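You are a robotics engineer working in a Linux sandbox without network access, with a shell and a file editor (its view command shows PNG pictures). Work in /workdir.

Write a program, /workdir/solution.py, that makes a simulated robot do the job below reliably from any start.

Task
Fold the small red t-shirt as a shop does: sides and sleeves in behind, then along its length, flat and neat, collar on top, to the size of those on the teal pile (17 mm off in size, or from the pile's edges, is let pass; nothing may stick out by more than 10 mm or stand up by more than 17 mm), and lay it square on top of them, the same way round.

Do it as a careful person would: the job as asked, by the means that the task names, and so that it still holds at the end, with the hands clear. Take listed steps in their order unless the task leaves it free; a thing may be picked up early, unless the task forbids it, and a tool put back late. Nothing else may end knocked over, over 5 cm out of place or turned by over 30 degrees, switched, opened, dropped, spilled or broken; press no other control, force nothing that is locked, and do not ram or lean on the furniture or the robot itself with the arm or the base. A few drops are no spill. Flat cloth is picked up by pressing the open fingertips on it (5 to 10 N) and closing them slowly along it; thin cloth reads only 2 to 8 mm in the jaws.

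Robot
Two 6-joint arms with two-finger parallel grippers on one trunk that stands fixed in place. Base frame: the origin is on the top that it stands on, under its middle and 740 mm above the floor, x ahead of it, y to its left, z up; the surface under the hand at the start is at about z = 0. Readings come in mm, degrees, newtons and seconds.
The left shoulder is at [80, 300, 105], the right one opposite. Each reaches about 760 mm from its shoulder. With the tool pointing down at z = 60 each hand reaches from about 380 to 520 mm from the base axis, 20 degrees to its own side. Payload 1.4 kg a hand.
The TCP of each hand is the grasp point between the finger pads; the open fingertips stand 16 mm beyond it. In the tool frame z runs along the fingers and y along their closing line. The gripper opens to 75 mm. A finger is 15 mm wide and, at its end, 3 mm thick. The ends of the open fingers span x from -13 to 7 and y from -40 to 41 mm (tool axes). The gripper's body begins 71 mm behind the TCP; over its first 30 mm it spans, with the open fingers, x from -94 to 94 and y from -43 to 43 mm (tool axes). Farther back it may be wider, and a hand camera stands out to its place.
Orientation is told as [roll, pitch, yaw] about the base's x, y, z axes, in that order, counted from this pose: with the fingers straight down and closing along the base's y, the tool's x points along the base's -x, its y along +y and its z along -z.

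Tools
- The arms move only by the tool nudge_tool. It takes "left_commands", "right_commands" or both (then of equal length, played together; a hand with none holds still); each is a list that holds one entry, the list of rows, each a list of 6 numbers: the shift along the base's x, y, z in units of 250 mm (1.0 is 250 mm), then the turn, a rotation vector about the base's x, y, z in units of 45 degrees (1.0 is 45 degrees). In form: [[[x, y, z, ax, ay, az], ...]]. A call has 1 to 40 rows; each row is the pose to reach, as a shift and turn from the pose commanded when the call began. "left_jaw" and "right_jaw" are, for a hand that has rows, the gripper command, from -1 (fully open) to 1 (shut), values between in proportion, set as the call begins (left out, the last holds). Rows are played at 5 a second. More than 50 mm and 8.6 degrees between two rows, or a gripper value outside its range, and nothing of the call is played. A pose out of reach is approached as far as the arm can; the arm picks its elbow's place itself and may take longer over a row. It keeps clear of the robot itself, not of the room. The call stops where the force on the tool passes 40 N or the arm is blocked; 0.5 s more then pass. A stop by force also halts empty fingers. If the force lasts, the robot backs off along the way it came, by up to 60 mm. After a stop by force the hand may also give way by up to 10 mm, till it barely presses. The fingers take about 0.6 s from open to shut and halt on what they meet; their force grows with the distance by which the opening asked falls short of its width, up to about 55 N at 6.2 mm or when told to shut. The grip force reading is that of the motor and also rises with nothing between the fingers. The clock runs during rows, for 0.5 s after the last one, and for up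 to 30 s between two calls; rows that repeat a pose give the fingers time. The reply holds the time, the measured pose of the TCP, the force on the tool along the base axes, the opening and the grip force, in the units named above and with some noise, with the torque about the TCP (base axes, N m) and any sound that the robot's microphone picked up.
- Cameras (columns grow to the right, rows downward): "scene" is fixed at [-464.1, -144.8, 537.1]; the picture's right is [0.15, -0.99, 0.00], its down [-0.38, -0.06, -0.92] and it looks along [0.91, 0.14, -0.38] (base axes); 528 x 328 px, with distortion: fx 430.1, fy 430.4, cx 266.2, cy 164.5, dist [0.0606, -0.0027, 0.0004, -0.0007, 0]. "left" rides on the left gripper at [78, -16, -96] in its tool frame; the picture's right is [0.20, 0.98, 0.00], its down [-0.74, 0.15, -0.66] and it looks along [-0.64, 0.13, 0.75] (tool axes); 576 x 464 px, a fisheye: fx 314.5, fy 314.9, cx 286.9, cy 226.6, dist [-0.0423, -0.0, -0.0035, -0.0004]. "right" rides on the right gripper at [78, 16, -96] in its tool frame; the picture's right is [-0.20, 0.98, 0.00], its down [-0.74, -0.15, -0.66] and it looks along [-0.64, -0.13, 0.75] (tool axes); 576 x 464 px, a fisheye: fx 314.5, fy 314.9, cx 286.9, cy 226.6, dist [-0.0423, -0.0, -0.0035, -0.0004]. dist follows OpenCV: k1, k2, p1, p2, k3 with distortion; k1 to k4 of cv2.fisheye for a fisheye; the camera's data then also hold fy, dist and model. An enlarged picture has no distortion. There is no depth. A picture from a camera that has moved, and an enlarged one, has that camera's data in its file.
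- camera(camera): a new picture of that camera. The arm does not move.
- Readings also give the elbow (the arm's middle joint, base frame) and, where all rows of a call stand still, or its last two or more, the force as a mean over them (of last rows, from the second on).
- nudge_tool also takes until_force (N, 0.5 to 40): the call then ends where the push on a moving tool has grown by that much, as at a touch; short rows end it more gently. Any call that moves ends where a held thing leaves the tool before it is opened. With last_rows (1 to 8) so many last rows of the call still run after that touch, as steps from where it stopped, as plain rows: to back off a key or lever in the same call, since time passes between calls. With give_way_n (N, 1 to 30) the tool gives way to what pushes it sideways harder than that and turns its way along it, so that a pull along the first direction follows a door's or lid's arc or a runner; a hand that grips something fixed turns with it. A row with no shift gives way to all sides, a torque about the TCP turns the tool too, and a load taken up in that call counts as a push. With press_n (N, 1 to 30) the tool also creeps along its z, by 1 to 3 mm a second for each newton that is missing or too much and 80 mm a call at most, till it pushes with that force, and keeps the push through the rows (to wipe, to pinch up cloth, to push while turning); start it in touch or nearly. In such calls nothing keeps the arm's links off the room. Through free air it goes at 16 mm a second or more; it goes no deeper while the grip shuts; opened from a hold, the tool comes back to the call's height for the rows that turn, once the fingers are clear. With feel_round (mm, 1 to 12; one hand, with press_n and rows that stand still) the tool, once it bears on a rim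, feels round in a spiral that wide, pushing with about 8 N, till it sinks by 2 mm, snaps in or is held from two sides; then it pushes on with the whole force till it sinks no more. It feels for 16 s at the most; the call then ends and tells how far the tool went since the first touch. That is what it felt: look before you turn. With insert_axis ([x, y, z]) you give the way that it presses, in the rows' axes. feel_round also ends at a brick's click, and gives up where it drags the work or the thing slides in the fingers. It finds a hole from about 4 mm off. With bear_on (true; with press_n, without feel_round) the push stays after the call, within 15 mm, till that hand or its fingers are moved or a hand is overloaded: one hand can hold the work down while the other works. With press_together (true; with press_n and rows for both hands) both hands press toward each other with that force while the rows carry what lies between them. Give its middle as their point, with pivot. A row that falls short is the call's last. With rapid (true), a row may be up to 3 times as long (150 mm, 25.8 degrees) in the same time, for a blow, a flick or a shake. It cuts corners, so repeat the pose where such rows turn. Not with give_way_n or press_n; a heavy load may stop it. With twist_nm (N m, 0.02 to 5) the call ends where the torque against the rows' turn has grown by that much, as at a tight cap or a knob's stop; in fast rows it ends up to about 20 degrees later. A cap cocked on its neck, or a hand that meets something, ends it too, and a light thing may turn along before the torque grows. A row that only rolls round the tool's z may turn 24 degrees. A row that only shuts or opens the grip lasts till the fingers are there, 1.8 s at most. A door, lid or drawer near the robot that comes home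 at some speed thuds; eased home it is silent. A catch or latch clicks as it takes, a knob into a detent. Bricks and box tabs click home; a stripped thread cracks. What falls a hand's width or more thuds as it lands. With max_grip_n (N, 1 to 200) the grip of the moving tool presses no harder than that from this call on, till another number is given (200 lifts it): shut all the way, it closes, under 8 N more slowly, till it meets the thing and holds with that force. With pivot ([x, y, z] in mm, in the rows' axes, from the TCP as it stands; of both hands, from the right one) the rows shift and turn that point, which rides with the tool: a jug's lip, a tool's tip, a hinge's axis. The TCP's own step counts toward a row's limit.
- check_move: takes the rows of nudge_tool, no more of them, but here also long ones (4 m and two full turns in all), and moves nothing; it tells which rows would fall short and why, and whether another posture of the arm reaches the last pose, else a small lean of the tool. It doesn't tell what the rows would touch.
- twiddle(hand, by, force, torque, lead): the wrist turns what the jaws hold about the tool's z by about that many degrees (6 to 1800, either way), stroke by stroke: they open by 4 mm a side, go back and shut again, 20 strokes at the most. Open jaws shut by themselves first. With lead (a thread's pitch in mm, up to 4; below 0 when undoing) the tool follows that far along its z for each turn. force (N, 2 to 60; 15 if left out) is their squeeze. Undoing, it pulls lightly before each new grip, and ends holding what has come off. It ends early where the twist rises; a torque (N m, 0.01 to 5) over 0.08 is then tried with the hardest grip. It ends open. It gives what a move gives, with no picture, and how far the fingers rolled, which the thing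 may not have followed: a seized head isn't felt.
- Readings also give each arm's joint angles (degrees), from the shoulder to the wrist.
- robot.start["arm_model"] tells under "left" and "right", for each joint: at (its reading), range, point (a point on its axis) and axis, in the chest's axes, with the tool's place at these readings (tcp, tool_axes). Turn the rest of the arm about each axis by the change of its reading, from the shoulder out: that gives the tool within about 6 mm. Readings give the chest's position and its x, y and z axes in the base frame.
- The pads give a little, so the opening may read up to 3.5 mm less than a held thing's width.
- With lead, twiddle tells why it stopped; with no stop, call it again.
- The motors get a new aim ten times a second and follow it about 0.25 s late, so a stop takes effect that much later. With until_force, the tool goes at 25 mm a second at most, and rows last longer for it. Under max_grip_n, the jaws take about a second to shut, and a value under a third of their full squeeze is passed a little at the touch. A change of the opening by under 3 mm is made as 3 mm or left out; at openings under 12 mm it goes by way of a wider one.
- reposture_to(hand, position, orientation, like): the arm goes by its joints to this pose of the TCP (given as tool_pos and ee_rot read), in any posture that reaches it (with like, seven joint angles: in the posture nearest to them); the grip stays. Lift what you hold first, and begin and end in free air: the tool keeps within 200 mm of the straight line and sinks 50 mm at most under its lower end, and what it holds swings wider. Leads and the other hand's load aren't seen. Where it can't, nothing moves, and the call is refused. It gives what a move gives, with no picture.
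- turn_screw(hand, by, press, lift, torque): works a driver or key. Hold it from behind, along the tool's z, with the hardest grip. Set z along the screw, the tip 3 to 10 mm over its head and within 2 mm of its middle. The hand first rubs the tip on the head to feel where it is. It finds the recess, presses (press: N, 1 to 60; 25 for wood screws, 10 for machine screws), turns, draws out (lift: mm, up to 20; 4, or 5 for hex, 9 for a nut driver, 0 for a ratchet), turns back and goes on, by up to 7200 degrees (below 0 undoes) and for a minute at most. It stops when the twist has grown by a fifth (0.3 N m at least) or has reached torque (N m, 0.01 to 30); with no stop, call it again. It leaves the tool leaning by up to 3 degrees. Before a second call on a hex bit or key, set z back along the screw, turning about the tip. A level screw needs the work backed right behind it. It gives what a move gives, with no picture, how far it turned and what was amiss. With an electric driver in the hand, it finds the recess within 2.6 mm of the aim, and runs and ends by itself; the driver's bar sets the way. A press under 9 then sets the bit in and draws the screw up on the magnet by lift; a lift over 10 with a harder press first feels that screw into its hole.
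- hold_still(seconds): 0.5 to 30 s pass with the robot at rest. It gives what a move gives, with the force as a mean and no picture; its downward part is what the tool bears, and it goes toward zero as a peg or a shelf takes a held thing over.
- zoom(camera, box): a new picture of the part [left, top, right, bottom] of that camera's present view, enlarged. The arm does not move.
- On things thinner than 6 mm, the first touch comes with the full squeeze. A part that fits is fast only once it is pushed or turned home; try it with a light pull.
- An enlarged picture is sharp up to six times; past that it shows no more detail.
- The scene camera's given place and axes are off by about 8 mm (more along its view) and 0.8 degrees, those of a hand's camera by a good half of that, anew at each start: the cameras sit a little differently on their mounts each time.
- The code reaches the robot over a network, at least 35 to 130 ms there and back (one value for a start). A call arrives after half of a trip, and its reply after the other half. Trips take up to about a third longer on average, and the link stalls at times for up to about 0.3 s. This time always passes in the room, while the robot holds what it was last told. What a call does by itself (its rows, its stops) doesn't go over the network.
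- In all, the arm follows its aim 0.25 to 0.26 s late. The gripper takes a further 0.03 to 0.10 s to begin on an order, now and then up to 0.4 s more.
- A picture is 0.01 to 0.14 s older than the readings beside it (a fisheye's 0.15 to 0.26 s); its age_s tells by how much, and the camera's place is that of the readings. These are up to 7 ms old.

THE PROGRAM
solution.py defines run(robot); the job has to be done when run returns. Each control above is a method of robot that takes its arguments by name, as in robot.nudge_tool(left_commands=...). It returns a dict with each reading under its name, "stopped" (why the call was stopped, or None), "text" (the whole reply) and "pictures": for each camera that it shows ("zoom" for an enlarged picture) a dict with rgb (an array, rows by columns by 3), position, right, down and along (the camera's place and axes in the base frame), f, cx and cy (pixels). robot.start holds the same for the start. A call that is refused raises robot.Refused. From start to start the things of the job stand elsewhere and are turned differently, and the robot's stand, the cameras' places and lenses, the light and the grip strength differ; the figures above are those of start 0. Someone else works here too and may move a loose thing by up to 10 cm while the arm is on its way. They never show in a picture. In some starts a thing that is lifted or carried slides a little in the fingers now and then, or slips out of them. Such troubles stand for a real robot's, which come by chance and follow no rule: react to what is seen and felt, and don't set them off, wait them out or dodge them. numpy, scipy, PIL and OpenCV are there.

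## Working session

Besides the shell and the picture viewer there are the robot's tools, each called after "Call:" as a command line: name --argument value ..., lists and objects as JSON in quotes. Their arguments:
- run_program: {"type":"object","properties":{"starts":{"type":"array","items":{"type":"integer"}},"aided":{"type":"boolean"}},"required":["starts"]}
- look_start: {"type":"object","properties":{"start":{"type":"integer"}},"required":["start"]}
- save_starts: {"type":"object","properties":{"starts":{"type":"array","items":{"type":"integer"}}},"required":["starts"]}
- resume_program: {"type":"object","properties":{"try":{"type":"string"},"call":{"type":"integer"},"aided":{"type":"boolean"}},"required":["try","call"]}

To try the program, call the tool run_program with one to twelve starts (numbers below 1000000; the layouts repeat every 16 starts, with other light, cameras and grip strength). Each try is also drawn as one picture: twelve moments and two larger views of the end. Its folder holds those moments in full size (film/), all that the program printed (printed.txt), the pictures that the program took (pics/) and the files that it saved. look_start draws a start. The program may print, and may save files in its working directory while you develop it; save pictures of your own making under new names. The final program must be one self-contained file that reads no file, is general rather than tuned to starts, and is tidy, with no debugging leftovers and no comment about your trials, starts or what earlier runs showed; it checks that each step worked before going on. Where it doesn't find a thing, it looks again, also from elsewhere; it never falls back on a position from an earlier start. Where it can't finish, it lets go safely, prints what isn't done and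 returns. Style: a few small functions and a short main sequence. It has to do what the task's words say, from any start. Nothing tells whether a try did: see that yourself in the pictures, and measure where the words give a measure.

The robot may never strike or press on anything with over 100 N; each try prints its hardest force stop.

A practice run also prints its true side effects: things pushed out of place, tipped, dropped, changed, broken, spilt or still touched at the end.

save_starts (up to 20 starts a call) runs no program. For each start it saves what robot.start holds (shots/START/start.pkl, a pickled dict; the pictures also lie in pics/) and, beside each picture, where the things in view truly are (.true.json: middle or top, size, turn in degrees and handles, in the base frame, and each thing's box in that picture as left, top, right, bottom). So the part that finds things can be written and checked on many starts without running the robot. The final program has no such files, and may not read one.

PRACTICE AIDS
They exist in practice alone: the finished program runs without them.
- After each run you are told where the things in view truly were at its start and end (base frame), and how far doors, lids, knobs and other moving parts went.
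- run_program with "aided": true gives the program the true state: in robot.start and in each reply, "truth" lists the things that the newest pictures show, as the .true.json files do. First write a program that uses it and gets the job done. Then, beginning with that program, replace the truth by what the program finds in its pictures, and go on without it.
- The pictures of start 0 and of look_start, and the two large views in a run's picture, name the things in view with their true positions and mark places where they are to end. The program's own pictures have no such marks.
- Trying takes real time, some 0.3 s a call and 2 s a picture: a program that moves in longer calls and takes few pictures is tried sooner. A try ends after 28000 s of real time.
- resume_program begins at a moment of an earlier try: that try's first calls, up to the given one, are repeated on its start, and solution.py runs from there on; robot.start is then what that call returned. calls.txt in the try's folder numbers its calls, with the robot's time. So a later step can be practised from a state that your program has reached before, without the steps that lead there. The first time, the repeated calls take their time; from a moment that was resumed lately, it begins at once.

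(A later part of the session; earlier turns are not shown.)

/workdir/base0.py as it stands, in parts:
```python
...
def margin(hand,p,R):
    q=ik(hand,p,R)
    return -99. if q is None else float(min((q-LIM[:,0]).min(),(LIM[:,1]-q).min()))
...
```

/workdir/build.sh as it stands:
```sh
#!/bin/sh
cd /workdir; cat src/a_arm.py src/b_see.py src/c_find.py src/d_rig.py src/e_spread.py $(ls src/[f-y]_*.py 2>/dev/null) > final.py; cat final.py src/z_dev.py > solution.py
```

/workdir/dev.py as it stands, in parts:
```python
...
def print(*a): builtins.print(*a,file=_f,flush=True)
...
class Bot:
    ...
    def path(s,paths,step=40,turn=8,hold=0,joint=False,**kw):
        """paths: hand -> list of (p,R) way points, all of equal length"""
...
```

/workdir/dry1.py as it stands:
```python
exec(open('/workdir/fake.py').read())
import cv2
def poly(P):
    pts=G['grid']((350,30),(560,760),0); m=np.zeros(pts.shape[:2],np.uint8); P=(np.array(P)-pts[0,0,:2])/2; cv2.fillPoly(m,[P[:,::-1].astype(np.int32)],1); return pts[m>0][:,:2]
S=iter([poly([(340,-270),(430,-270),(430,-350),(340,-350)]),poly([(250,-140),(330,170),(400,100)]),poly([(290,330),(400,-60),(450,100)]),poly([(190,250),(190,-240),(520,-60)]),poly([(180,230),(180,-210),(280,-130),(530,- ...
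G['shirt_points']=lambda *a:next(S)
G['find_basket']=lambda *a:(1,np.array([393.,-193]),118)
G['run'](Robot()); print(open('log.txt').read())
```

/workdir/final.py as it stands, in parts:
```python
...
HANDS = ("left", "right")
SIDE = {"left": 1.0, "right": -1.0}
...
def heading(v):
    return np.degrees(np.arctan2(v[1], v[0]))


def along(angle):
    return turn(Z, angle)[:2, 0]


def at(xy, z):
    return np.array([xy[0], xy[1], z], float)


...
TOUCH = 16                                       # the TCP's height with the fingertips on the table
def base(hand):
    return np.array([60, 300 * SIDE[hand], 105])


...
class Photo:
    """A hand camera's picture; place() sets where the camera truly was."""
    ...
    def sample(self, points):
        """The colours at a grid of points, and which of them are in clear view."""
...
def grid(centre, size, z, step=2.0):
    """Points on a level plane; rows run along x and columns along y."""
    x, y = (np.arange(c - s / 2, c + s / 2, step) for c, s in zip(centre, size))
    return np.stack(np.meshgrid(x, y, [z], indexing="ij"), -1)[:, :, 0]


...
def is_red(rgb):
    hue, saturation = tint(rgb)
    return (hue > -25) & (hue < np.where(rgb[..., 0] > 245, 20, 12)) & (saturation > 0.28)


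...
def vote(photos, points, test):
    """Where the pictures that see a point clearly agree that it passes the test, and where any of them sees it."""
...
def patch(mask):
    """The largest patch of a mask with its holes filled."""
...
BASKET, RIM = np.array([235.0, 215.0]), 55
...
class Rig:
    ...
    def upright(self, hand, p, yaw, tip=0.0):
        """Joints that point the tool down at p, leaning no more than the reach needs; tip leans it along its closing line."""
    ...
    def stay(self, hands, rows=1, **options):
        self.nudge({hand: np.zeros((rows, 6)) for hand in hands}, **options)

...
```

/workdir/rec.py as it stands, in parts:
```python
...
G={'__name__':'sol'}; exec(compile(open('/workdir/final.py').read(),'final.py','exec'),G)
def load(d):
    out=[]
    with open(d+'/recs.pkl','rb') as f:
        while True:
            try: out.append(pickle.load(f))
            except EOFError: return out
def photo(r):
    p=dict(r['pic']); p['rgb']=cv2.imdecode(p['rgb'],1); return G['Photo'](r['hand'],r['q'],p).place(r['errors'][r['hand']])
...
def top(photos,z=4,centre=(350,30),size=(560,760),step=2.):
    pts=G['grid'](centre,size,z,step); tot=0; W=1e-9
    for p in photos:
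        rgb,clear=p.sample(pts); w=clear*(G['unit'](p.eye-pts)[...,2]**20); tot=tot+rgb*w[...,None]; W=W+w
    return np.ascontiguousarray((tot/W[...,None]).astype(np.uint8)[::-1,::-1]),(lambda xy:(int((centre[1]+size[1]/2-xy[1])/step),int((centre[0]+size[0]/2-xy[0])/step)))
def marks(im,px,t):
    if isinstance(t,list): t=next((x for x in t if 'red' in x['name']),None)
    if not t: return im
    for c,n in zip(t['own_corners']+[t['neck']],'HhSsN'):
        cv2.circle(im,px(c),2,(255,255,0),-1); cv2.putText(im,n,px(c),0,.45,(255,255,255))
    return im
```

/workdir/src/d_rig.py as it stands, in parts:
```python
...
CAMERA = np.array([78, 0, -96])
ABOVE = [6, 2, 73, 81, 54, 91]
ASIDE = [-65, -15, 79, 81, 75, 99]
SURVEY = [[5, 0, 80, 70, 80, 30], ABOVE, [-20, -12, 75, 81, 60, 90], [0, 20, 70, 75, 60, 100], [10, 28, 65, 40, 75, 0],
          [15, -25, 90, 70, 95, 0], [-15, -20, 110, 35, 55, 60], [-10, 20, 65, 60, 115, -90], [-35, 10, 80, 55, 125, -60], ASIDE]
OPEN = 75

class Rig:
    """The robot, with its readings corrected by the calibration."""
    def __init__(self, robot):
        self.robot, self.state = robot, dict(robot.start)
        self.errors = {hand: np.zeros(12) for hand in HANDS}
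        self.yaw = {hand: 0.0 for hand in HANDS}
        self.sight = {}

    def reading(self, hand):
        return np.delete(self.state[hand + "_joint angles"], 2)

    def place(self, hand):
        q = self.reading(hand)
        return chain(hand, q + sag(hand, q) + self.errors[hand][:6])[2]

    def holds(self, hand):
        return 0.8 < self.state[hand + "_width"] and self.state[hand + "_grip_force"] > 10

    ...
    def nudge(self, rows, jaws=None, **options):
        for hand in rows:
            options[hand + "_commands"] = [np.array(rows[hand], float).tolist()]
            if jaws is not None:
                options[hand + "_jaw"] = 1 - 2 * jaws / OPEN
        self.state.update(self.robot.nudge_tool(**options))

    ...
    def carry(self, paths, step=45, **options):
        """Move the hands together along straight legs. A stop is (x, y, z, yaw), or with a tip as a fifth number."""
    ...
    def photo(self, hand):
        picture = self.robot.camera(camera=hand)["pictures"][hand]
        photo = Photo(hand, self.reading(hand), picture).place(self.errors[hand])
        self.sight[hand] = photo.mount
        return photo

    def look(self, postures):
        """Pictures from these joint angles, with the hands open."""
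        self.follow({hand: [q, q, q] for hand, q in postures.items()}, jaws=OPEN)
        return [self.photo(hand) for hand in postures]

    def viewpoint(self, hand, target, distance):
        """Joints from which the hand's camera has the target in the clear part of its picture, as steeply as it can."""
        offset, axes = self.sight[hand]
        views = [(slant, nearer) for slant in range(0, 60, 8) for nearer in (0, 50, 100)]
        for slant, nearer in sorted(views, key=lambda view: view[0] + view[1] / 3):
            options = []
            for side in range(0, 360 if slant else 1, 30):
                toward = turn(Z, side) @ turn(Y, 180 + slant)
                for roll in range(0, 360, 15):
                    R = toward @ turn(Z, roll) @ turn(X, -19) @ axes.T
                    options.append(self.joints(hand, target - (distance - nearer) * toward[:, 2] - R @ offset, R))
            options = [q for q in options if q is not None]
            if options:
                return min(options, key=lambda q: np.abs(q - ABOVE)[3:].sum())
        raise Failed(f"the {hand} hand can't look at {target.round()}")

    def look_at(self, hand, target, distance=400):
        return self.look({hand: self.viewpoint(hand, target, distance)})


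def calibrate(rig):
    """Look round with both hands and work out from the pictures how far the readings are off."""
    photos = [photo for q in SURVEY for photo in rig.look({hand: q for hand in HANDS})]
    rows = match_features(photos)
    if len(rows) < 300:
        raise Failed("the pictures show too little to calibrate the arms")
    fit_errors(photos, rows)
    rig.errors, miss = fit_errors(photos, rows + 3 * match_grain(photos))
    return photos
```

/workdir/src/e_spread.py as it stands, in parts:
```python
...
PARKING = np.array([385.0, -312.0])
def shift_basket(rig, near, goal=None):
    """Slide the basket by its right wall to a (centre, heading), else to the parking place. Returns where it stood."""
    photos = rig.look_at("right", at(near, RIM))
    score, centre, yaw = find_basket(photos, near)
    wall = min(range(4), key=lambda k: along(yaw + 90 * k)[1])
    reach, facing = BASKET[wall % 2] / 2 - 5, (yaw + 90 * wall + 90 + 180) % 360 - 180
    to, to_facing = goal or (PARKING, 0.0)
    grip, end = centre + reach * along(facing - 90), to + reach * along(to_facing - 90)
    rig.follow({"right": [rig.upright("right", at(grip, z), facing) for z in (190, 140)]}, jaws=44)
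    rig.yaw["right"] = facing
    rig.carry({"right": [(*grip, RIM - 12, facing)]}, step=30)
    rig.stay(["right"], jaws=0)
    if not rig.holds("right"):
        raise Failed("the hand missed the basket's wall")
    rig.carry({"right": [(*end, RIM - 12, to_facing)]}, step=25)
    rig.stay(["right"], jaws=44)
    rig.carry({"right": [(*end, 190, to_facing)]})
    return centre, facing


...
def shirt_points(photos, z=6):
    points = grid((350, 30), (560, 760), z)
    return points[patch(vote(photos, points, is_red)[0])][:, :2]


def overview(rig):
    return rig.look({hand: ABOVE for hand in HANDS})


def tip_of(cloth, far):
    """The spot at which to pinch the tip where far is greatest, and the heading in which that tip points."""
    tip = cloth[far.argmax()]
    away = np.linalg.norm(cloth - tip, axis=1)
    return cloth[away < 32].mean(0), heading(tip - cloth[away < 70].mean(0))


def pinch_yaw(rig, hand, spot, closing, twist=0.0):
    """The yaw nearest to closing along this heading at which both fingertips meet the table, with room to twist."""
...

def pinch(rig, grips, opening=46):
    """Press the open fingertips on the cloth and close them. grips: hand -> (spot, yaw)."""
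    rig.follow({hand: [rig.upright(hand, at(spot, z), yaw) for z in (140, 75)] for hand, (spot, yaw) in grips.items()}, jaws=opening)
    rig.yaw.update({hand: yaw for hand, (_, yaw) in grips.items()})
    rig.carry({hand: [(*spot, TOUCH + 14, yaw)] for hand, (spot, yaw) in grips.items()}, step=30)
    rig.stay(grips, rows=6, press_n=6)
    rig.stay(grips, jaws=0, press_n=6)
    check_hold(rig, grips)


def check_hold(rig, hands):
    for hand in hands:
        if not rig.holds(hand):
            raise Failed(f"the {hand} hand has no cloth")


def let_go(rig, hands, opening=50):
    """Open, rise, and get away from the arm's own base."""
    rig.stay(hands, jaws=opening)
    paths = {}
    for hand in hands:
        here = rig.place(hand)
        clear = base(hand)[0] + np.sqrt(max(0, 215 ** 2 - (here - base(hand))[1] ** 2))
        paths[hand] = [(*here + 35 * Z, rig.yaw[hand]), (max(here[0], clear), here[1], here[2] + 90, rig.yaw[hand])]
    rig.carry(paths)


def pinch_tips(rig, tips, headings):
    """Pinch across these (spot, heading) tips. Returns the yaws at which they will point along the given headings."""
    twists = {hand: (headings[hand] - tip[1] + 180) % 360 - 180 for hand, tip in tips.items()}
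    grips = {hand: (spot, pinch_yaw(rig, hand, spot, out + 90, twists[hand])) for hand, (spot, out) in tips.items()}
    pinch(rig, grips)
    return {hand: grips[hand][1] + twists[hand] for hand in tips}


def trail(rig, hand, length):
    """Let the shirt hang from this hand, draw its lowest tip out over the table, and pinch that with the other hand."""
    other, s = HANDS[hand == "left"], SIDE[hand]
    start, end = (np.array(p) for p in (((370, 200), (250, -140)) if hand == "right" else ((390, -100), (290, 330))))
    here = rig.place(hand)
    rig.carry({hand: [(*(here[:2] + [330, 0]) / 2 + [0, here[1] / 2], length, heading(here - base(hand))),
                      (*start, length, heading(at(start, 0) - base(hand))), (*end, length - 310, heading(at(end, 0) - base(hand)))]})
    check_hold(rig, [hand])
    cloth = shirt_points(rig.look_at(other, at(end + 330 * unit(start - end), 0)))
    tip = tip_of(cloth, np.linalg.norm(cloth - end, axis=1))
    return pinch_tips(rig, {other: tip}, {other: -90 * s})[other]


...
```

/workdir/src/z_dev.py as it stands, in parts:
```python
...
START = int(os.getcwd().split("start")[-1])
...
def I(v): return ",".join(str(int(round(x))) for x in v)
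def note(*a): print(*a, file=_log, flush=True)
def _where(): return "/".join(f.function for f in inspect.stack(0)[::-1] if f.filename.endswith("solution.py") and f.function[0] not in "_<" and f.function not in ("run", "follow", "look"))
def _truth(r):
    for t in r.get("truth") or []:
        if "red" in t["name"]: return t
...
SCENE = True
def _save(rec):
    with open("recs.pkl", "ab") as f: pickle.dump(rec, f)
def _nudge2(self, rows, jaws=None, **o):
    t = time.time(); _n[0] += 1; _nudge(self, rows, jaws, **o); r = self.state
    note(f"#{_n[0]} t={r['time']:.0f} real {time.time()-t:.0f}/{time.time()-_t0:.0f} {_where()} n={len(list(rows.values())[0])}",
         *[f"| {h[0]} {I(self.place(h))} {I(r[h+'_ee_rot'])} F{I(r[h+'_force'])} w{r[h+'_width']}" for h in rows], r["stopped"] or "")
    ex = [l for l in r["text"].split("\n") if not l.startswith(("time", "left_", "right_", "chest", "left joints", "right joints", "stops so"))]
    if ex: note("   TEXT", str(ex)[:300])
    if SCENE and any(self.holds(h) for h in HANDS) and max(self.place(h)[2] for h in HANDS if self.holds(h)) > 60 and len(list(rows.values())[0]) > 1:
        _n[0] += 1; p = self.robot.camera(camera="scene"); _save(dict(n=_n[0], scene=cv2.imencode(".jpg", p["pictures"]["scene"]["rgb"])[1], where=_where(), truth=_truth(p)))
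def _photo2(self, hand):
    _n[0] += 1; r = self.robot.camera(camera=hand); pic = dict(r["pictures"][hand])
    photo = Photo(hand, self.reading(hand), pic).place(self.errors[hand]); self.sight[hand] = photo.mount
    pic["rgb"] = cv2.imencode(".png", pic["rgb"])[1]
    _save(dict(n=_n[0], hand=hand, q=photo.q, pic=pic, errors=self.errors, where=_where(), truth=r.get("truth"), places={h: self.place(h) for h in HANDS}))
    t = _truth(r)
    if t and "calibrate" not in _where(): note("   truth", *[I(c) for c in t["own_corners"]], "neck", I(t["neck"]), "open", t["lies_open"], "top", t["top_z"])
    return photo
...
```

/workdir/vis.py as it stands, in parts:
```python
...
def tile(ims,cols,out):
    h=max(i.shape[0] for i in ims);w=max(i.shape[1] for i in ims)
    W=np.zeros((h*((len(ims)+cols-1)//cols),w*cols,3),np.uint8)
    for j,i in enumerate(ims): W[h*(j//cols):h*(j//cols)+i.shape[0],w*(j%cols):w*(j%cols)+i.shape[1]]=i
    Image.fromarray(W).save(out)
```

View /workdir/v/a.png

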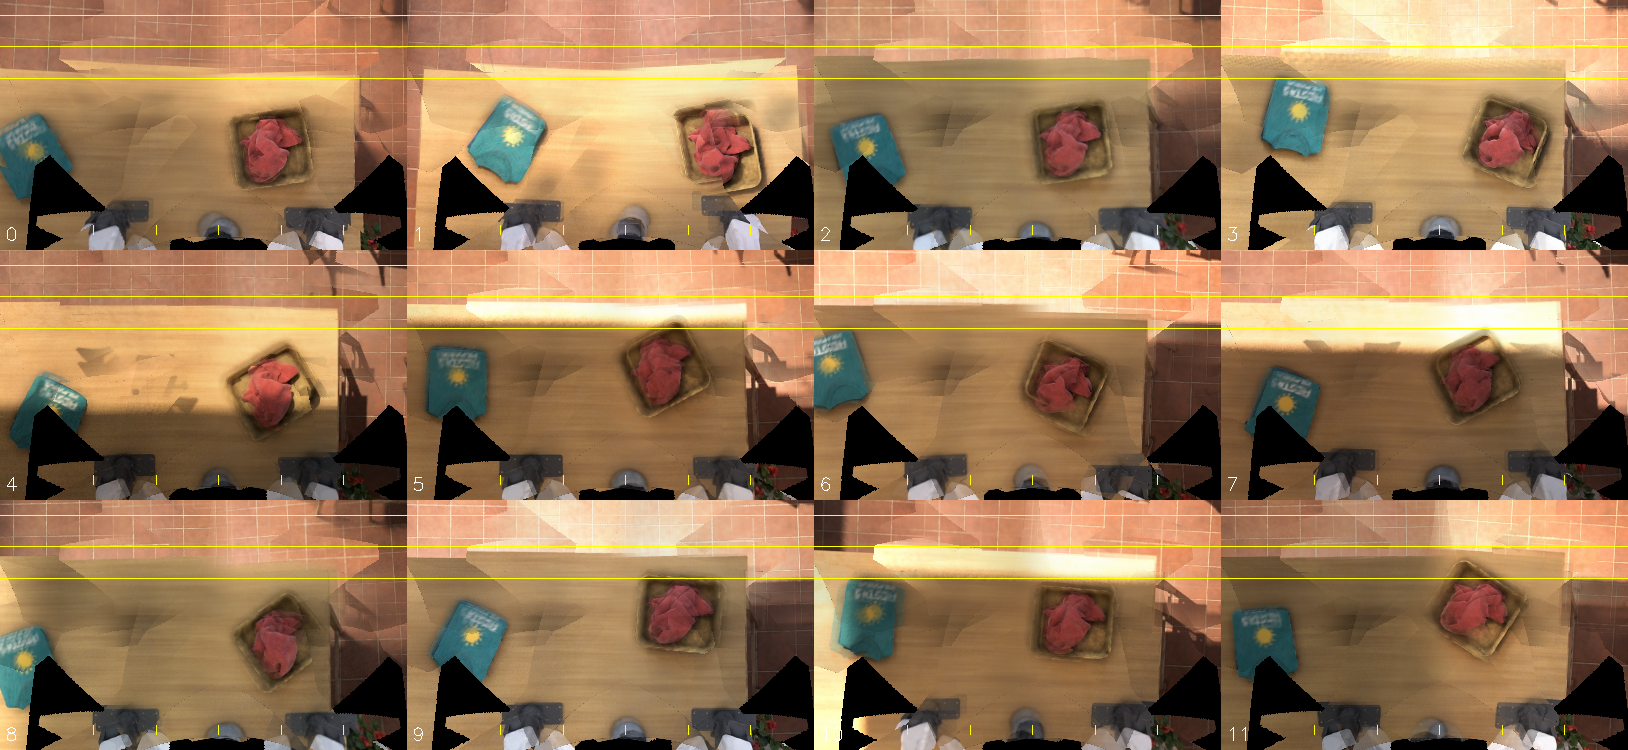

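```bash
cd /workdir; python3 - <<'E'
p='src/e_spread.py'; s=open(p).read()
a=s.index("def trail(")
s=s[:a]+'''def flap_of(cloth):
    """The tip that sticks out farthest from the bulk of the cloth."""
    corner = cloth.min(0) - 4
    cells = np.round((cloth - corner) / 2).astype(int)
    mask = np.zeros(cells.max(0) + 3, np.uint8)
    mask[tuple(cells.T)] = 1
    depth = cv2.distanceTransform(mask, cv2.DIST_L2, 5)
    core = depth >= min(22, 0.7 * depth.max())
    return tip_of(cloth, cv2.distanceTransform(1 - core.astype(np.uint8), cv2.DIST_L2, 5)[tuple(cells.T)])


def trail(rig):
    """Let the shirt hang from the right hand, draw it out over the table, and pinch its farthest tip with the left."""
    here = rig.place("right")
    rig.carry({"right": [(*here[:2], 150, rig.yaw["right"]), (380, here[1] / 2, 400, 20), (380, 50, 530, 45), (370, 190, 510, 50)]})
    check_hold(rig, ["right"])
    variant = START % 3
    if variant == 1:
        rig.nudge({"right": [[0, 0, dz / 250, 0, 0, 0] for dz in (-70, 30, -70, 30, -70, 30, 0)]}, rapid=True)
    end = np.array([270, -280])
    if variant == 2:
        rig.carry({"right": [(620, 120, 500, 40), (620, 120, 330, 40)]})
        rig.carry({"right": [(450, -90, 260, 25)]})
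    else:
        rig.carry({"right": [(330, 0, 430, 45)]})
        rig.carry({"right": [(300, -140, 335, 30)]})
    rig.carry({"right": [(*end, 240, 5)]})
    check_hold(rig, ["right"])
    cloth = shirt_points(rig.look_at("left", at((370, 60), 0)))
    return pinch_tips(rig, {"left": tip_of(cloth, np.linalg.norm(cloth - end, axis=1))}, OUTWARD)["left"]


def lay_out(rig, yaws, span, near):
    """Stretch the shirt between the hands, let it hang beyond the table's far edge, and draw it onto the table."""
    def stops(*legs):
        return {hand: [(x, 10 + SIDE[hand] * width / 2, z, yaws[hand]) for x, width, z in legs] for hand in HANDS}
    rig.carry(stops((380, span - 90, 260), (500, span - 60, 410)))
    rig.carry(stops((500, span + 100, 410)), step=25, until_force=7, slack=200)
    check_hold(rig, HANDS)
    span = rig.place("left")[1] - rig.place("right")[1] - 5
    rig.carry(stops((640, span, 410), (640, span, 200)), slack=60)
    rig.carry(stops((500, span, 100), (near + 60, span, 60), (near, span, TOUCH + 10)), slack=60)
    ends = {hand: rig.place(hand)[:2] for hand in HANDS}
    let_go(rig, HANDS)
    return ends


OUTWARD = {"left": 90, "right": -90}


def spread(rig):
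    photos = [rig.look({"right": rig.viewpoint("right", at(PARKING + [dx, dy], 20), 400)})[0] for dx, dy in ((-40, 0), (20, -50))]
    points = grid(PARKING, (300, 300), 12)
    cloth = points[patch(np.all([is_red(rgb) | ~clear for rgb, clear in (p.sample(points) for p in photos)], 0) & vote(photos, points, is_red)[1])][:, :2]
    spot, out = flap_of(cloth)
    pinch(rig, {"right": (spot, pinch_yaw(rig, "right", spot, out + 90))}, height=5)
    yaw = trail(rig)
    ends = lay_out(rig, {"left": yaw, "right": -90 + (rig.grip_yaw - out + 180) % 360 - 180}, 430, 220)
    for _ in range(2):
        cloth = shirt_points(overview(rig))
        apex = tip_of(cloth, cloth[:, 0])
        sleeve = max(HANDS, key=lambda hand: np.linalg.norm(ends[hand] - apex[0]))
        tips = {hand: tip_of(cloth, cloth @ along(115 * SIDE[hand])) for hand in HANDS}
        if len(cloth) * 4 < 105000:
            tips[HANDS[sleeve == "left"]] = apex
        ends = lay_out(rig, pinch_tips(rig, tips, OUTWARD), 400, 170)
    overview(rig)


def run(robot):
    rig = Rig(robot)
    photos = calibrate(rig)
    points = grid((330, -180), (440, 560), 60)
    heap = points[patch(vote(photos, points, is_red)[0])].mean(0)[:2]
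    home = shift_basket(rig, heap)
    spread(rig)
'''
s=s.replace('def pinch(rig, grips, opening=46):','def pinch(rig, grips, opening=46, height=0):').replace("(*spot, TOUCH + 14, yaw)","(*spot, TOUCH + 14 + height, yaw)")
s=s.replace('''    pinch(rig, {"right": (spot, pinch_yaw(rig, "right", spot, out + 90))}, height=5)
''','''    rig.grip_yaw = pinch_yaw(rig, "right", spot, out + 90)
    pinch(rig, {"right": (spot, rig.grip_yaw)}, height=5)
''')
open(p,'w').write(s)
p='src/d_rig.py'; s=open(p).read()
s=s.replace('''return 0.8 < self.state[hand + "_width"] and self.state[hand + "_grip_force"] > 10''','''return 0.8 < self.state[hand + "_width"] < 25''')
open(p,'w').write(s)
p='src/z_dev.py'; s=open(p).read()
s=s.replace("w{r[h+'_width']}\"","w{r[h+'_width']:.1f} g{r[h+'_grip_force']:.0f}\"")
s=s.replace('''where=_where(), truth=_truth(p)))''','''where=_where(), truth=_truth(p))); _nt(_truth(p))''')
s=s.replace('''    if t and "calibrate" not in _where(): note("   truth", *[I(c) for c in t["own_corners"]], "neck", I(t["neck"]), "open", t["lies_open"], "top", t["top_z"])''','''    if "calibrate" not in _where(): _nt(t)''')
s=s.replace('''def _save(rec):''','''def _nt(t):
    if t: note("   truth", *[I(c) for c in t["own_corners"]], "neck", I(t["neck"]), "open", t["lies_open"], "top", t["top_z"])
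def _save(rec):''')
s=s.replace('''max(self.place(h)[2] for h in HANDS if self.holds(h)) > 60 and''','''max(self.place(h)[2] for h in HANDS if self.holds(h)) > 60 and "pinch" not in _where() and''')
open(p,'w').write(s)
E
cat > fake.py <<'E'
import cv2
def poly(P):
    pts=G['grid']((350,30),(560,760),0); m=np.zeros(pts.shape[:2],np.uint8); P=(np.array(P)-pts[0,0,:2])/2; cv2.fillPoly(m,[P[:,::-1].astype(np.int32)],1); return pts[m>0][:,:2]
S=iter([poly([(270,-280),(340,120),(400,50)]),poly([(210,250),(210,-240),(520,90)]),poly([(160,230),(160,-210),(280,-130),(530,-130),(530,150),(280,150)]),poly([(120,140),(120,-130),(400,-130),(500,-190),(500,200),(400,140)])])
G['shirt_points']=lambda *a:next(S)
G['flap_of']=lambda c:(np.array([415.,-385]),-110)
G['find_basket']=lambda *a:(1,np.array([393.,-193]),118)
G['START']=int(sys.argv[1])
G['run'](Robot()); print(open('log.txt').read())
E
./build.sh; python3 dry1.py 8 | cut -c1-180 | tail -n +18; for s in 3 4; do python3 dry1.py $s | grep -E '!!|EXC'; done
python3 - <<'E'
from rec import *
ims=[]
for s in range(12):
    R=load(f'runs/013_start{s}')
    P=[r for r in R if 'pic' in r and 'calib' not in r['where']]; r=P[1]; ph=[photo(r)]
    pts=G['grid'](G['PARKING'],(300,300),12); cloth=pts[G['patch'](G['vote'](ph,pts,G['is_red'])[0])][:,:2]
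    spot,out=G['flap_of'](cloth)
    im,px=top(ph,z=12,centre=G['PARKING'],size=(300,300),step=1.2); marks(im,px,r['truth']); cv2.line(im,px(spot),px(spot+40*G['along'](out)),(0,255,0)); ims.append(im)
vis.tile(ims,6,'v/a.png')
E
```

```text
Traceback (most recent call last):
  File "/workdir/dry1.py", line 1, in <module>
    exec(open('/workdir/fake.py').read())
    ~~~~^^^^^^^^^^^^^^^^^^^^^^^^^^^^^^^^^
  File "<string>", line 4, in <module>
  File "<string>", line 3, in poly
NameError: name 'G' is not defined
Traceback (most recent call last):
  File "/workdir/dry1.py", line 1, in <module>
    exec(open('/workdir/fake.py').read())
    ~~~~^^^^^^^^^^^^^^^^^^^^^^^^^^^^^^^^^
  File "<string>", line 4, in <module>
  File "<string>", line 3, in poly
NameError: name 'G' is not defined
Traceback (most recent call last):
  File "/workdir/dry1.py", line 1, in <module>
    exec(open('/workdir/fake.py').read())
    ~~~~^^^^^^^^^^^^^^^^^^^^^^^^^^^^^^^^^
  File "<string>", line 4, in <module>
  File "<string>", line 3, in poly
NameError: name 'G' is not defined
```

View /workdir/v/a.png

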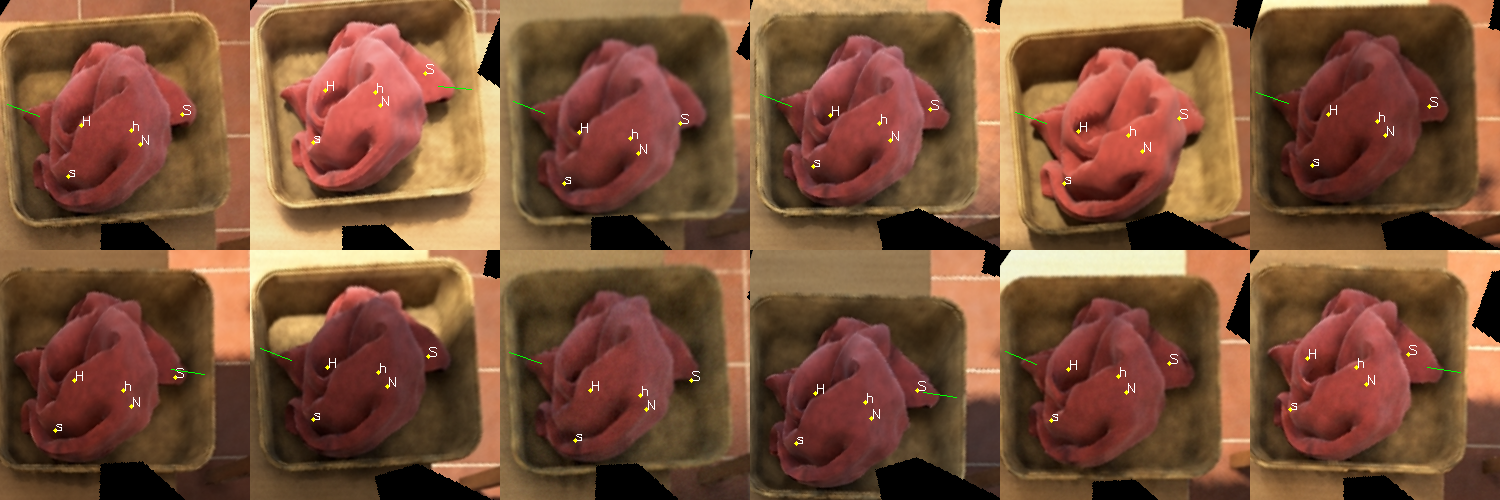

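```bash
cd /workdir; cp fake.py dry1.py; sed -i "1i exec(open('/workdir/fake.py').read())" dry1.py
cat > fake.py <<'E'
"""kinematic dry run with recorded pictures: checks reach, row limits and sim time"""
import sys,os,pickle,numpy as np
os.makedirs('/tmp/dry_start0',exist_ok=True); src=open('/workdir/solution.py').read(); os.chdir('/tmp/dry_start0')
if os.path.exists('recs.pkl'): os.remove('recs.pkl')
G={'__name__':'sol'}; exec(compile(src,'solution.py','exec'),G); G['SCENE']=False
sys.path.insert(0,'/workdir'); import base0
L=pickle.load(open('/workdir/runs/012_start0/log.pkl','rb'))
class Robot:
    Refused=RuntimeError
    def __init__(s):
        s.start=pickle.load(open('/workdir/shots/0/start.pkl','rb')); s.q={h:np.delete(s.start[h+'_joint angles'],2) for h in G['HANDS']}; s.w={h:75 for h in s.q}; s.t=0
    def nudge_tool(s,**k):
        P={}
        for h in s.q:
            if h+'_jaw' in k: s.w[h]=max(4,(1-k[h+'_jaw'])*37.5)
            if h+'_commands' in k:
                rows=np.array(k[h+'_commands'][0]); p0,R0=base0.fk(h,s.q[h]); pp,RR=p0,R0; P[h]=[]
                for r in rows:
                    p=p0+r[:3]*250; R=G['Rotation'].from_rotvec(r[3:]*45,degrees=True).as_matrix()@R0
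                    if np.linalg.norm(p-pp)>(150 if k.get('rapid') else 50) or np.degrees(G['Rotation'].from_matrix(R@RR.T).magnitude())>(25.8 if k.get('rapid') else 8.6): G['note']('  !!row too long')
                    if base0.margin(h,p,R)<0: G['note']('  !!limit',h,p.round())
                    pp,RR=p,R; P[h].append(p)
                    if p[2]<10: G['note']('  !!low',h,p.round())
                s.q[h]=base0.ik(h,pp,RR)
        n=len(next(iter(P.values())))
        d=min(np.linalg.norm((P['left'][i] if 'left' in P else base0.fk('left',s.q['left'])[0])-(P['right'][i] if 'right' in P else base0.fk('right',s.q['right'])[0])) for i in range(n))
        if d<190: G['note']('  !!hands',round(d))
        s.t+=n*.2+.6; r=dict(time=s.t,stopped=None,text='time')
        for h in s.q:
            p,R=base0.fk(h,s.q[h]); r.update({h+'_tool_pos':list(p),h+'_ee_rot':list(base0.rpy(R)),h+'_force':[0,0,0],h+'_width':s.w[h],h+'_grip_force':50*(s.w[h]<5),h+'_joint angles':list(np.insert(s.q[h],2,0))})
        return r
    def camera(s,camera):
        e=min((e for e in L[:22] if e['cam']==camera),key=lambda e:np.abs(np.delete(e[camera+'_joint angles'],2)-s.q[camera]).sum())
        p=dict(e['pic']); p0,R0=base0.fk(camera,np.delete(e[camera+'_joint angles'],2)); p1,R1=base0.fk(camera,s.q[camera]); D=R1@R0.T
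        p['position']=p1+D@(p['position']-p0)
        for k in ('right','down','along'): p[k]=D@p[k]
        return dict(pictures={camera:p})
def cal(rig):
    ph=[p for q in G['SURVEY'] for p in rig.look({h:q for h in G['HANDS']})]; rig.errors=pickle.load(open(f'/workdir/v/E{sys.argv[1]}.pkl','rb')); return ph
G['calibrate']=cal
E
python3 - <<'E'
from rec import *
R=load('runs/013_start3'); P=[photo(r) for r in R if 'pic' in r and 'calib' in r['where']]; ims=[]
for i in (2,3,4,5,18,19):
    im,px=top([P[i]],z=0,centre=(350,50),size=(800,1300),step=2.5); cv2.circle(im,px(P[i].eye),4,(255,255,0),-1); ims.append(im); print(P[i].q,P[i].eye.round())
vis.tile(ims,2,'v/a.png')
E
```

```text
[ 5.8  2.2 72.6 80.6 54.3 90.7] [340. 131. 441.]
[ 6.   1.5 73.6 80.  54.6 91.2] [ 339. -130.  440.]
[-19.5 -12.1  74.6  81.7  59.8  90.9] [309. 240. 479.]
[-19.9 -12.1  75.5  80.5  59.6  90.6] [ 313. -242.  476.]
[-64.9 -15.   78.2  81.8  75.   99.4] [281. 461. 451.]
[-65.4 -14.1  78.3  81.6  74.6  98.8] [ 283. -466.  448.]
```

View /workdir/v/a.png

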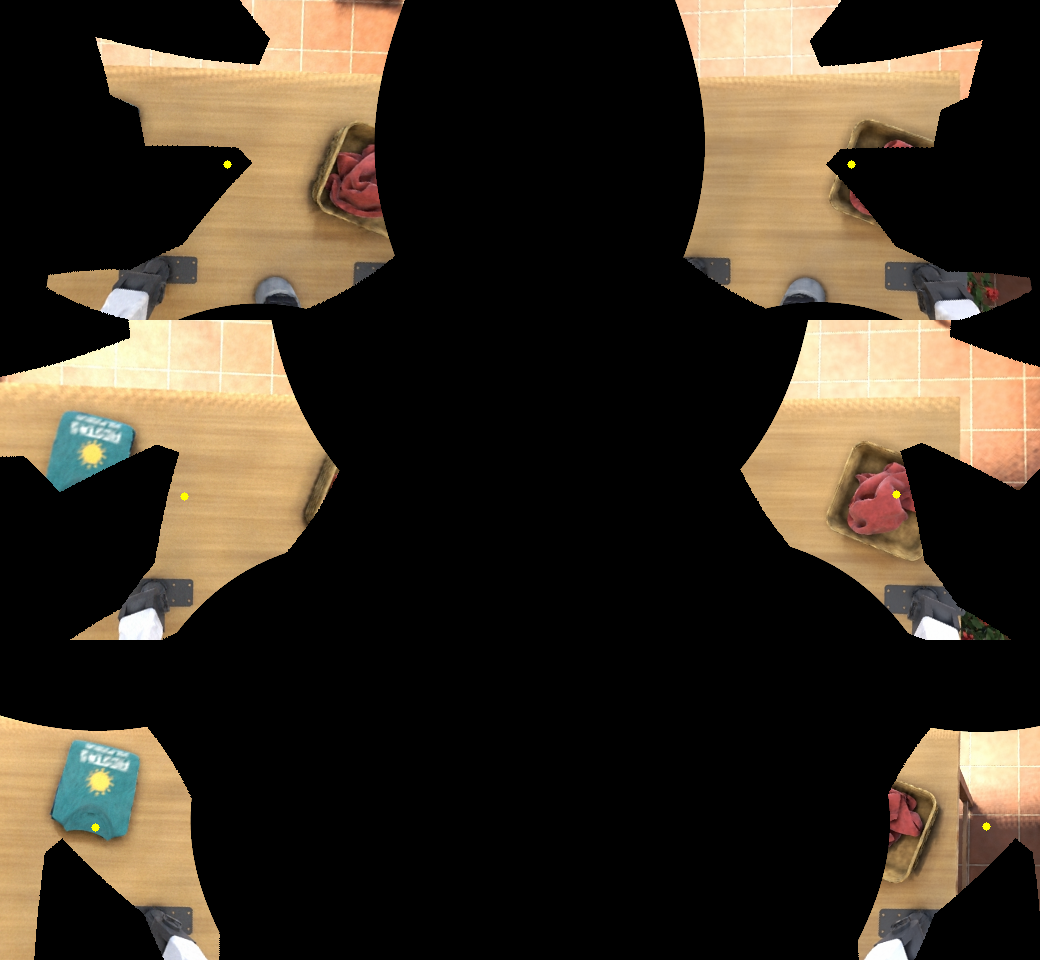

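```bash
cd /workdir; python3 - <<'E'
p='src/d_rig.py'; s=open(p).read()
old=s[s.index("    def viewpoint("):s.index("def calibrate(")]
new='''    def look_at(self, targets):
        """Pictures from high above these points, which lie in the part of the view that the fingers leave clear."""
        return self.look({hand: [-55 - SIDE[hand] * heading(at(target, 0) - base(hand)), *ABOVE] for hand, target in targets.items()})


'''
s=s.replace(old,new)
s=s.replace('''ABOVE = [6, 2, 73, 81, 54, 91]
ASIDE = [-65, -15, 79, 81, 75, 99]
SURVEY = [[5, 0, 80, 70, 80, 30], ABOVE, [-20, -12, 75, 81, 60, 90], [0, 20, 70, 75, 60, 100], [10, 28, 65, 40, 75, 0],
          [15, -25, 90, 70, 95, 0], [-15, -20, 110, 35, 55, 60], [-10, 20, 65, 60, 115, -90], [-35, 10, 80, 55, 125, -60], ASIDE]
''','''ABOVE = [-12, 75, 81, 60, 90]
SURVEY = [[5, 0, 80, 70, 80, 30], [6, 2, 73, 81, 54, 91], [-20, *ABOVE], [0, 20, 70, 75, 60, 100],
          [10, 28, 65, 40, 75, 0], [15, -25, 90, 70, 95, 0], [-15, -20, 110, 35, 55, 60],
          [-10, 20, 65, 60, 115, -90], [-35, 10, 80, 55, 125, -60], [-65, -15, 79, 81, 75, 99]]
''')
s=s.replace('''        self.sight = {}
''','').replace('''        photo = Photo(hand, self.reading(hand), picture).place(self.errors[hand])
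        self.sight[hand] = photo.mount
        return photo
''','''        return Photo(hand, self.reading(hand), picture).place(self.errors[hand])
''')
open(p,'w').write(s)
p='src/z_dev.py'; s=open(p).read()
s=s.replace("; self.sight[hand] = photo.mount",""); open(p,'w').write(s)
p='src/e_spread.py'; s=open(p).read()
s=s.replace('rig.look_at("right", at(near, RIM))','rig.look_at({"right": near})')
s=s.replace('rig.look({hand: ABOVE for hand in HANDS})','rig.look_at({hand: (330, 100 * SIDE[hand]) for hand in HANDS})')
s=s.replace('rig.look_at("left", at((370, 60), 0))','rig.look_at({"left": (350, 80)})')
a=s.index("    photos = [rig.look({\"right\": rig.viewpoint"); b=s.index("    spot, out = flap_of")
s=s[:a]+'''    points = grid(PARKING, (300, 300), 12)
    cloth = points[patch(vote(rig.look_at({"right": PARKING - [0, 50]}), points, is_red)[0])][:, :2]
'''+s[b:]
open(p,'w').write(s)
E
./build.sh; python3 dry1.py 8 | cut -c1-180 | tail -n +11; for s in 3 4; do python3 dry1.py $s | grep -E '!!|EXC'; done
```

```text
#28 t=32 real 0/1  n=25 | l 255,519,339 -34,17,154 F0,0,0 w75.0 g0 | r 255,-519,339 34,17,-154 F0,0,0 w75.0 g0 
#31 t=35 real 0/1 shift_basket/look_at n=10 | r 371,-288,387 40,24,-94 F0,0,0 w75.0 g0 
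#33 t=39 real 0/1 shift_basket n=20 | r 446,-292,140 -3,-2,30 F0,0,0 w44.0 g0 
#34 t=41 real 0/1 shift_basket/carry n=4 | r 446,-292,43 1,6,30 F0,0,0 w44.0 g0 
#35 t=41 real 0/1 shift_basket/stay n=1 | r 446,-292,43 1,6,30 F0,0,0 w4.0 g50 
#36 t=44 real 0/1 shift_basket/carry n=8 | r 385,-424,43 1,6,2 F0,0,0 w4.0 g50 
#37 t=44 real 0/1 shift_basket/stay n=1 | r 385,-424,43 1,6,2 F0,0,0 w44.0 g0 
#38 t=46 real 0/1 shift_basket/carry n=5 | r 385,-424,190 -6,-8,2 F0,0,0 w44.0 g0 
#39 t=51 real 0/1 spread/look_at n=22 | r 295,-504,387 40,24,-137 F0,0,0 w75.0 g0 
#41 t=58 real 0/2 spread/pinch/pinch n=31 | r 415,-385,75 5,2,74 F0,0,0 w46.0 g0 
#42 t=59 real 0/2 spread/pinch/pinch/carry n=2 | r 415,-385,35 5,2,74 F0,0,0 w46.0 g0 
#43 t=61 real 0/2 spread/pinch/pinch/stay n=6 | r 415,-385,35 5,2,74 F0,0,0 w46.0 g0 
#44 t=61 real 0/2 spread/pinch/pinch/stay n=1 | r 415,-385,35 5,2,74 F0,0,0 w4.0 g50 
#45 t=68 real 0/2 spread/trail/carry n=30 | r 370,190,510 148,-82,-93 F0,0,0 w4.0 g50 
Traceback (most recent call last):
  File "solution.py", line 632, in run
    try: _run(robot)
         ~~~~^^^^^^^
  File "solution.py", line 592, in run
    spread(rig)
    ~~~~~~^^^^^
  File "solution.py", line 573, in spread
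    yaw = trail(rig)
  File "solution.py", line 538, in trail
    rig.carry({"right": [(620, 120, 500, 40), (620, 120, 330, 40)]})
    ~~~~~~~~~^^^^^^^^^^^^^^^^^^^^^^^^^^^^^^^^^^^^^^^^^^^^^^^^^^^^^^^
  File "solution.py", line 395, in carry
    routes[hand].append(self.upright(hand, stop[:3], *stop[3:]))
                        ~~~~~~~~~~~~^^^^^^^^^^^^^^^^^^^^^^^^^^^
  File "solution.py", line 352, in upright
    raise Failed(f"the {hand} hand does not reach {p.round()}")
sol.Failed: the right hand does not reach [513. 150. 504.]


EXC Failed('the left hand does not reach [169. 213. 140.]')
EXC FileNotFoundError(2, 'No such file or directory')
```

```bash
cd /workdir; python3 - <<'E'
p='src/e_spread.py'; s=open(p).read()
old=s[s.index("def let_go("):s.index("def pinch_tips(")]
new='''def let_go(rig, hands, opening=50):
    rig.stay(hands, jaws=opening)
    places = {hand: rig.place(hand) for hand in hands}
    rig.carry({hand: [(*p + 35 * Z, rig.yaw[hand]), (*clear_of_base(hand, p), p[2] + 90, rig.yaw[hand])] for hand, p in places.items()})


'''
s=s.replace(old,new)
s=s.replace('''def pinch(rig, grips''','''def clear_of_base(hand, spot):
    """The nearest place ahead of this spot where the hand has room to rise."""
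    x, y = base(hand)[:2]
    return np.array([max(spot[0], x + np.sqrt(max(0, 215 ** 2 - (spot[1] - y) ** 2))), spot[1]])


def pinch(rig, grips''')
s=s.replace('''[rig.upright(hand, at(spot, z), yaw) for z in (140, 75)] for hand, (spot, yaw) in grips.items()}, jaws=opening)''','''[rig.upright(hand, p, yaw) for p in (at(clear_of_base(hand, spot), 140), at(spot, 65))]
                for hand, (spot, yaw) in grips.items()}, jaws=opening)''')
s=s.replace("[(620, 120, 500, 40), (620, 120, 330, 40)]","[(400, -100, 520, 30), (600, -120, 490, 20), (620, 120, 330, 40)]")
open(p,'w').write(s)
E
./build.sh; ls v/E*; python3 dry1.py 8 | cut -c1-180 | tail -n +25; for s in 3 0; do python3 dry1.py $s | grep -E '!!|EXC'; done
```

```text
v/E0.pkl
v/E1.pkl
v/E10.pkl
v/E12.pkl
v/E13.pkl
v/E15.pkl
v/E2.pkl
v/E3.pkl
v/E5.pkl
v/E6.pkl
v/E7.pkl
v/E8.pkl
#47 t=76 real 0/2 spread/trail/carry n=12 | r 450,-90,260 -2,-28,27 F0,0,0 w4.0 g50 
#48 t=78 real 0/2 spread/trail/carry n=7 | r 270,-280,240 -3,-21,7 F0,0,0 w4.0 g50 
#49 t=81 real 0/2 spread/trail/look_at n=10 | l 357,280,368 -40,24,89 F0,0,0 w75.0 g0 
#51 t=86 real 0/2 spread/trail/pinch_tips/pinch/pinch n=25 | l 345,101,65 0,0,-76 F0,0,0 w46.0 g0 
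#52 t=87 real 0/2 spread/trail/pinch_tips/pinch/pinch/carry n=2 | l 345,101,30 0,0,-76 F0,0,0 w46.0 g0 
#53 t=89 real 0/2 spread/trail/pinch_tips/pinch/pinch/stay n=6 | l 345,101,30 0,0,-76 F0,0,0 w46.0 g0 
#54 t=90 real 0/2 spread/trail/pinch_tips/pinch/pinch/stay n=1 | l 345,101,30 0,0,-76 F0,0,0 w4.0 g50 
#55 t=95 real 0/2 spread/lay_out/carry n=24 | l 500,195,410 56,-12,-98 F0,0,0 w4.0 g50 | r 500,-175,410 48,11,-86 F0,0,0 w4.0 g50 
#56 t=97 real 0/2 spread/lay_out/carry n=4 | l 500,275,410 54,-4,-93 F0,0,0 w4.0 g50 | r 500,-255,410 45,10,-97 F0,0,0 w4.0 g50 
#57 t=99 real 0/2 spread/lay_out/carry n=10 | l 640,273,200 39,-3,-92 F0,0,0 w4.0 g50 | r 640,-253,200 30,7,-100 F0,0,0 w4.0 g50 
#58 t=103 real 0/2 spread/lay_out/carry n=15 | l 220,273,26 0,0,-91 F0,0,0 w4.0 g50 | r 220,-253,26 -6,-1,-89 F0,0,0 w4.0 g50 
#59 t=104 real 0/2 spread/lay_out/let_go/stay n=1 | l 220,273,26 0,0,-91 F0,0,0 w50.0 g0 | r 220,-253,26 -6,-1,-89 F0,0,0 w50.0 g0 
#60 t=105 real 0/2 spread/lay_out/let_go/carry n=3 | l 273,273,116 0,0,-91 F0,0,0 w50.0 g0 | r 270,-253,116 -6,-2,-93 F0,0,0 w50.0 g0 
#61 t=111 real 0/2 spread/overview/look_at n=27 | l 357,284,368 -40,24,90 F0,0,0 w75.0 g0 | r 369,-265,387 40,24,-90 F0,0,0 w75.0 g0 
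#64 t=116 real 0/3 spread/pinch_tips/pinch/pinch n=25 | l 501,87,65 -7,-10,4 F0,0,0 w46.0 g0 | r 217,-222,65 2,6,69 F0,0,0 w46.0 g0 
#65 t=117 real 0/3 spread/pinch_tips/pinch/pinch/carry n=2 | l 501,87,30 -5,-8,4 F0,0,0 w46.0 g0 | r 217,-222,30 2,6,69 F0,0,0 w46.0 g0 
#66 t=119 real 0/3 spread/pinch_tips/pinch/pinch/stay n=6 | l 501,87,30 -5,-8,4 F0,0,0 w46.0 g0 | r 217,-222,30 2,6,69 F0,0,0 w46.0 g0 
#67 t=120 real 0/3 spread/pinch_tips/pinch/pinch/stay n=1 | l 501,87,30 -5,-8,4 F0,0,0 w4.0 g50 | r 217,-222,30 2,6,69 F0,0,0 w4.0 g50 
#68 t=125 real 0/3 spread/lay_out/carry n=22 | l 500,180,410 -54,9,79 F0,0,0 w4.0 g50 | r 500,-160,410 -54,-12,96 F0,0,0 w4.0 g50 
#69 t=127 real 0/3 spread/lay_out/carry n=5 | l 500,260,410 -54,1,83 F0,0,0 w4.0 g50 | r 500,-240,410 -52,-3,91 F0,0,0 w4.0 g50 
#70 t=129 real 0/3 spread/lay_out/carry n=10 | l 640,258,200 -39,0,83 F0,0,0 w4.0 g50 | r 640,-238,200 -34,-1,90 F0,0,0 w4.0 g50 
#71 t=133 real 0/3 spread/lay_out/carry n=16 | l 170,258,26 0,1,84 F0,0,0 w4.0 g50 | r 170,-238,26 3,5,90 F0,0,0 w4.0 g50 
#72 t=134 real 0/3 spread/lay_out/let_go/stay n=1 | l 170,258,26 0,1,84 F0,0,0 w50.0 g0 | r 170,-238,26 3,5,90 F0,0,0 w50.0 g0 
#73 t=135 real 0/3 spread/lay_out/let_go/carry n=4 | l 271,258,116 0,1,84 F0,0,0 w50.0 g0 | r 266,-238,116 5,4,90 F0,0,0 w50.0 g0 
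#74 t=141 real 0/3 spread/overview/look_at n=27 | l 357,284,368 -40,24,90 F0,0,0 w75.0 g0 | r 369,-265,387 40,24,-90 F0,0,0 w75.0 g0 
#77 t=147 real 0/3 spread/pinch_tips/pinch/pinch n=24 | l 169,213,65 -2,24,-45 F0,0,0 w46.0 g0 | r 169,-193,65 2,24,52 F0,0,0 w46.0 g0 
#78 t=148 real 0/3 spread/pinch_tips/pinch/pinch/carry n=2 | l 169,213,30 -2,24,-45 F0,0,0 w46.0 g0 | r 169,-193,30 2,24,52 F0,0,0 w46.0 g0 
#79 t=149 real 0/3 spread/pinch_tips/pinch/pinch/stay n=6 | l 169,213,30 -2,24,-45 F0,0,0 w46.0 g0 | r 169,-193,30 2,24,52 F0,0,0 w46.0 g0 
#80 t=150 real 0/3 spread/pinch_tips/pinch/pinch/stay n=1 | l 169,213,30 -2,24,-45 F0,0,0 w4.0 g50 | r 169,-193,30 2,24,52 F0,0,0 w4.0 g50 
#81 t=154 real 0/3 spread/lay_out/carry n=18 | l 500,180,410 55,-30,-89 F0,0,0 w4.0 g50 | r 500,-160,410 -55,-21,90 F0,0,0 w4.0 g50 
#82 t=156 real 0/3 spread/lay_out/carry n=4 | l 500,260,410 55,-21,-84 F0,0,0 w4.0 g50 | r 500,-240,410 -51,-11,85 F0,0,0 w4.0 g50 
#83 t=159 real 0/4 spread/lay_out/carry n=11 | l 640,258,200 40,-16,-79 F0,0,0 w4.0 g50 | r 640,-238,200 -37,-7,82 F0,0,0 w4.0 g50 
#84 t=163 real 0/4 spread/lay_out/carry n=18 | l 170,258,26 -12,10,-74 F0,0,0 w4.0 g50 | r 170,-238,26 12,13,81 F0,0,0 w4.0 g50 
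#85 t=164 real 0/4 spread/lay_out/let_go/stay n=1 | l 170,258,26 -12,10,-74 F0,0,0 w50.0 g0 | r 170,-238,26 12,13,81 F0,0,0 w50.0 g0 
#86 t=165 real 0/4 spread/lay_out/let_go/carry n=5 | l 271,258,116 0,0,-73 F0,0,0 w50.0 g0 | r 266,-238,116 4,5,80 F0,0,0 w50.0 g0 
#87 t=171 real 0/4 spread/overview/look_at n=26 | l 357,284,368 -40,24,90 F0,0,0 w75.0 g0 | r 369,-265,387 40,24,-90 F0,0,0 w75.0 g0 
```

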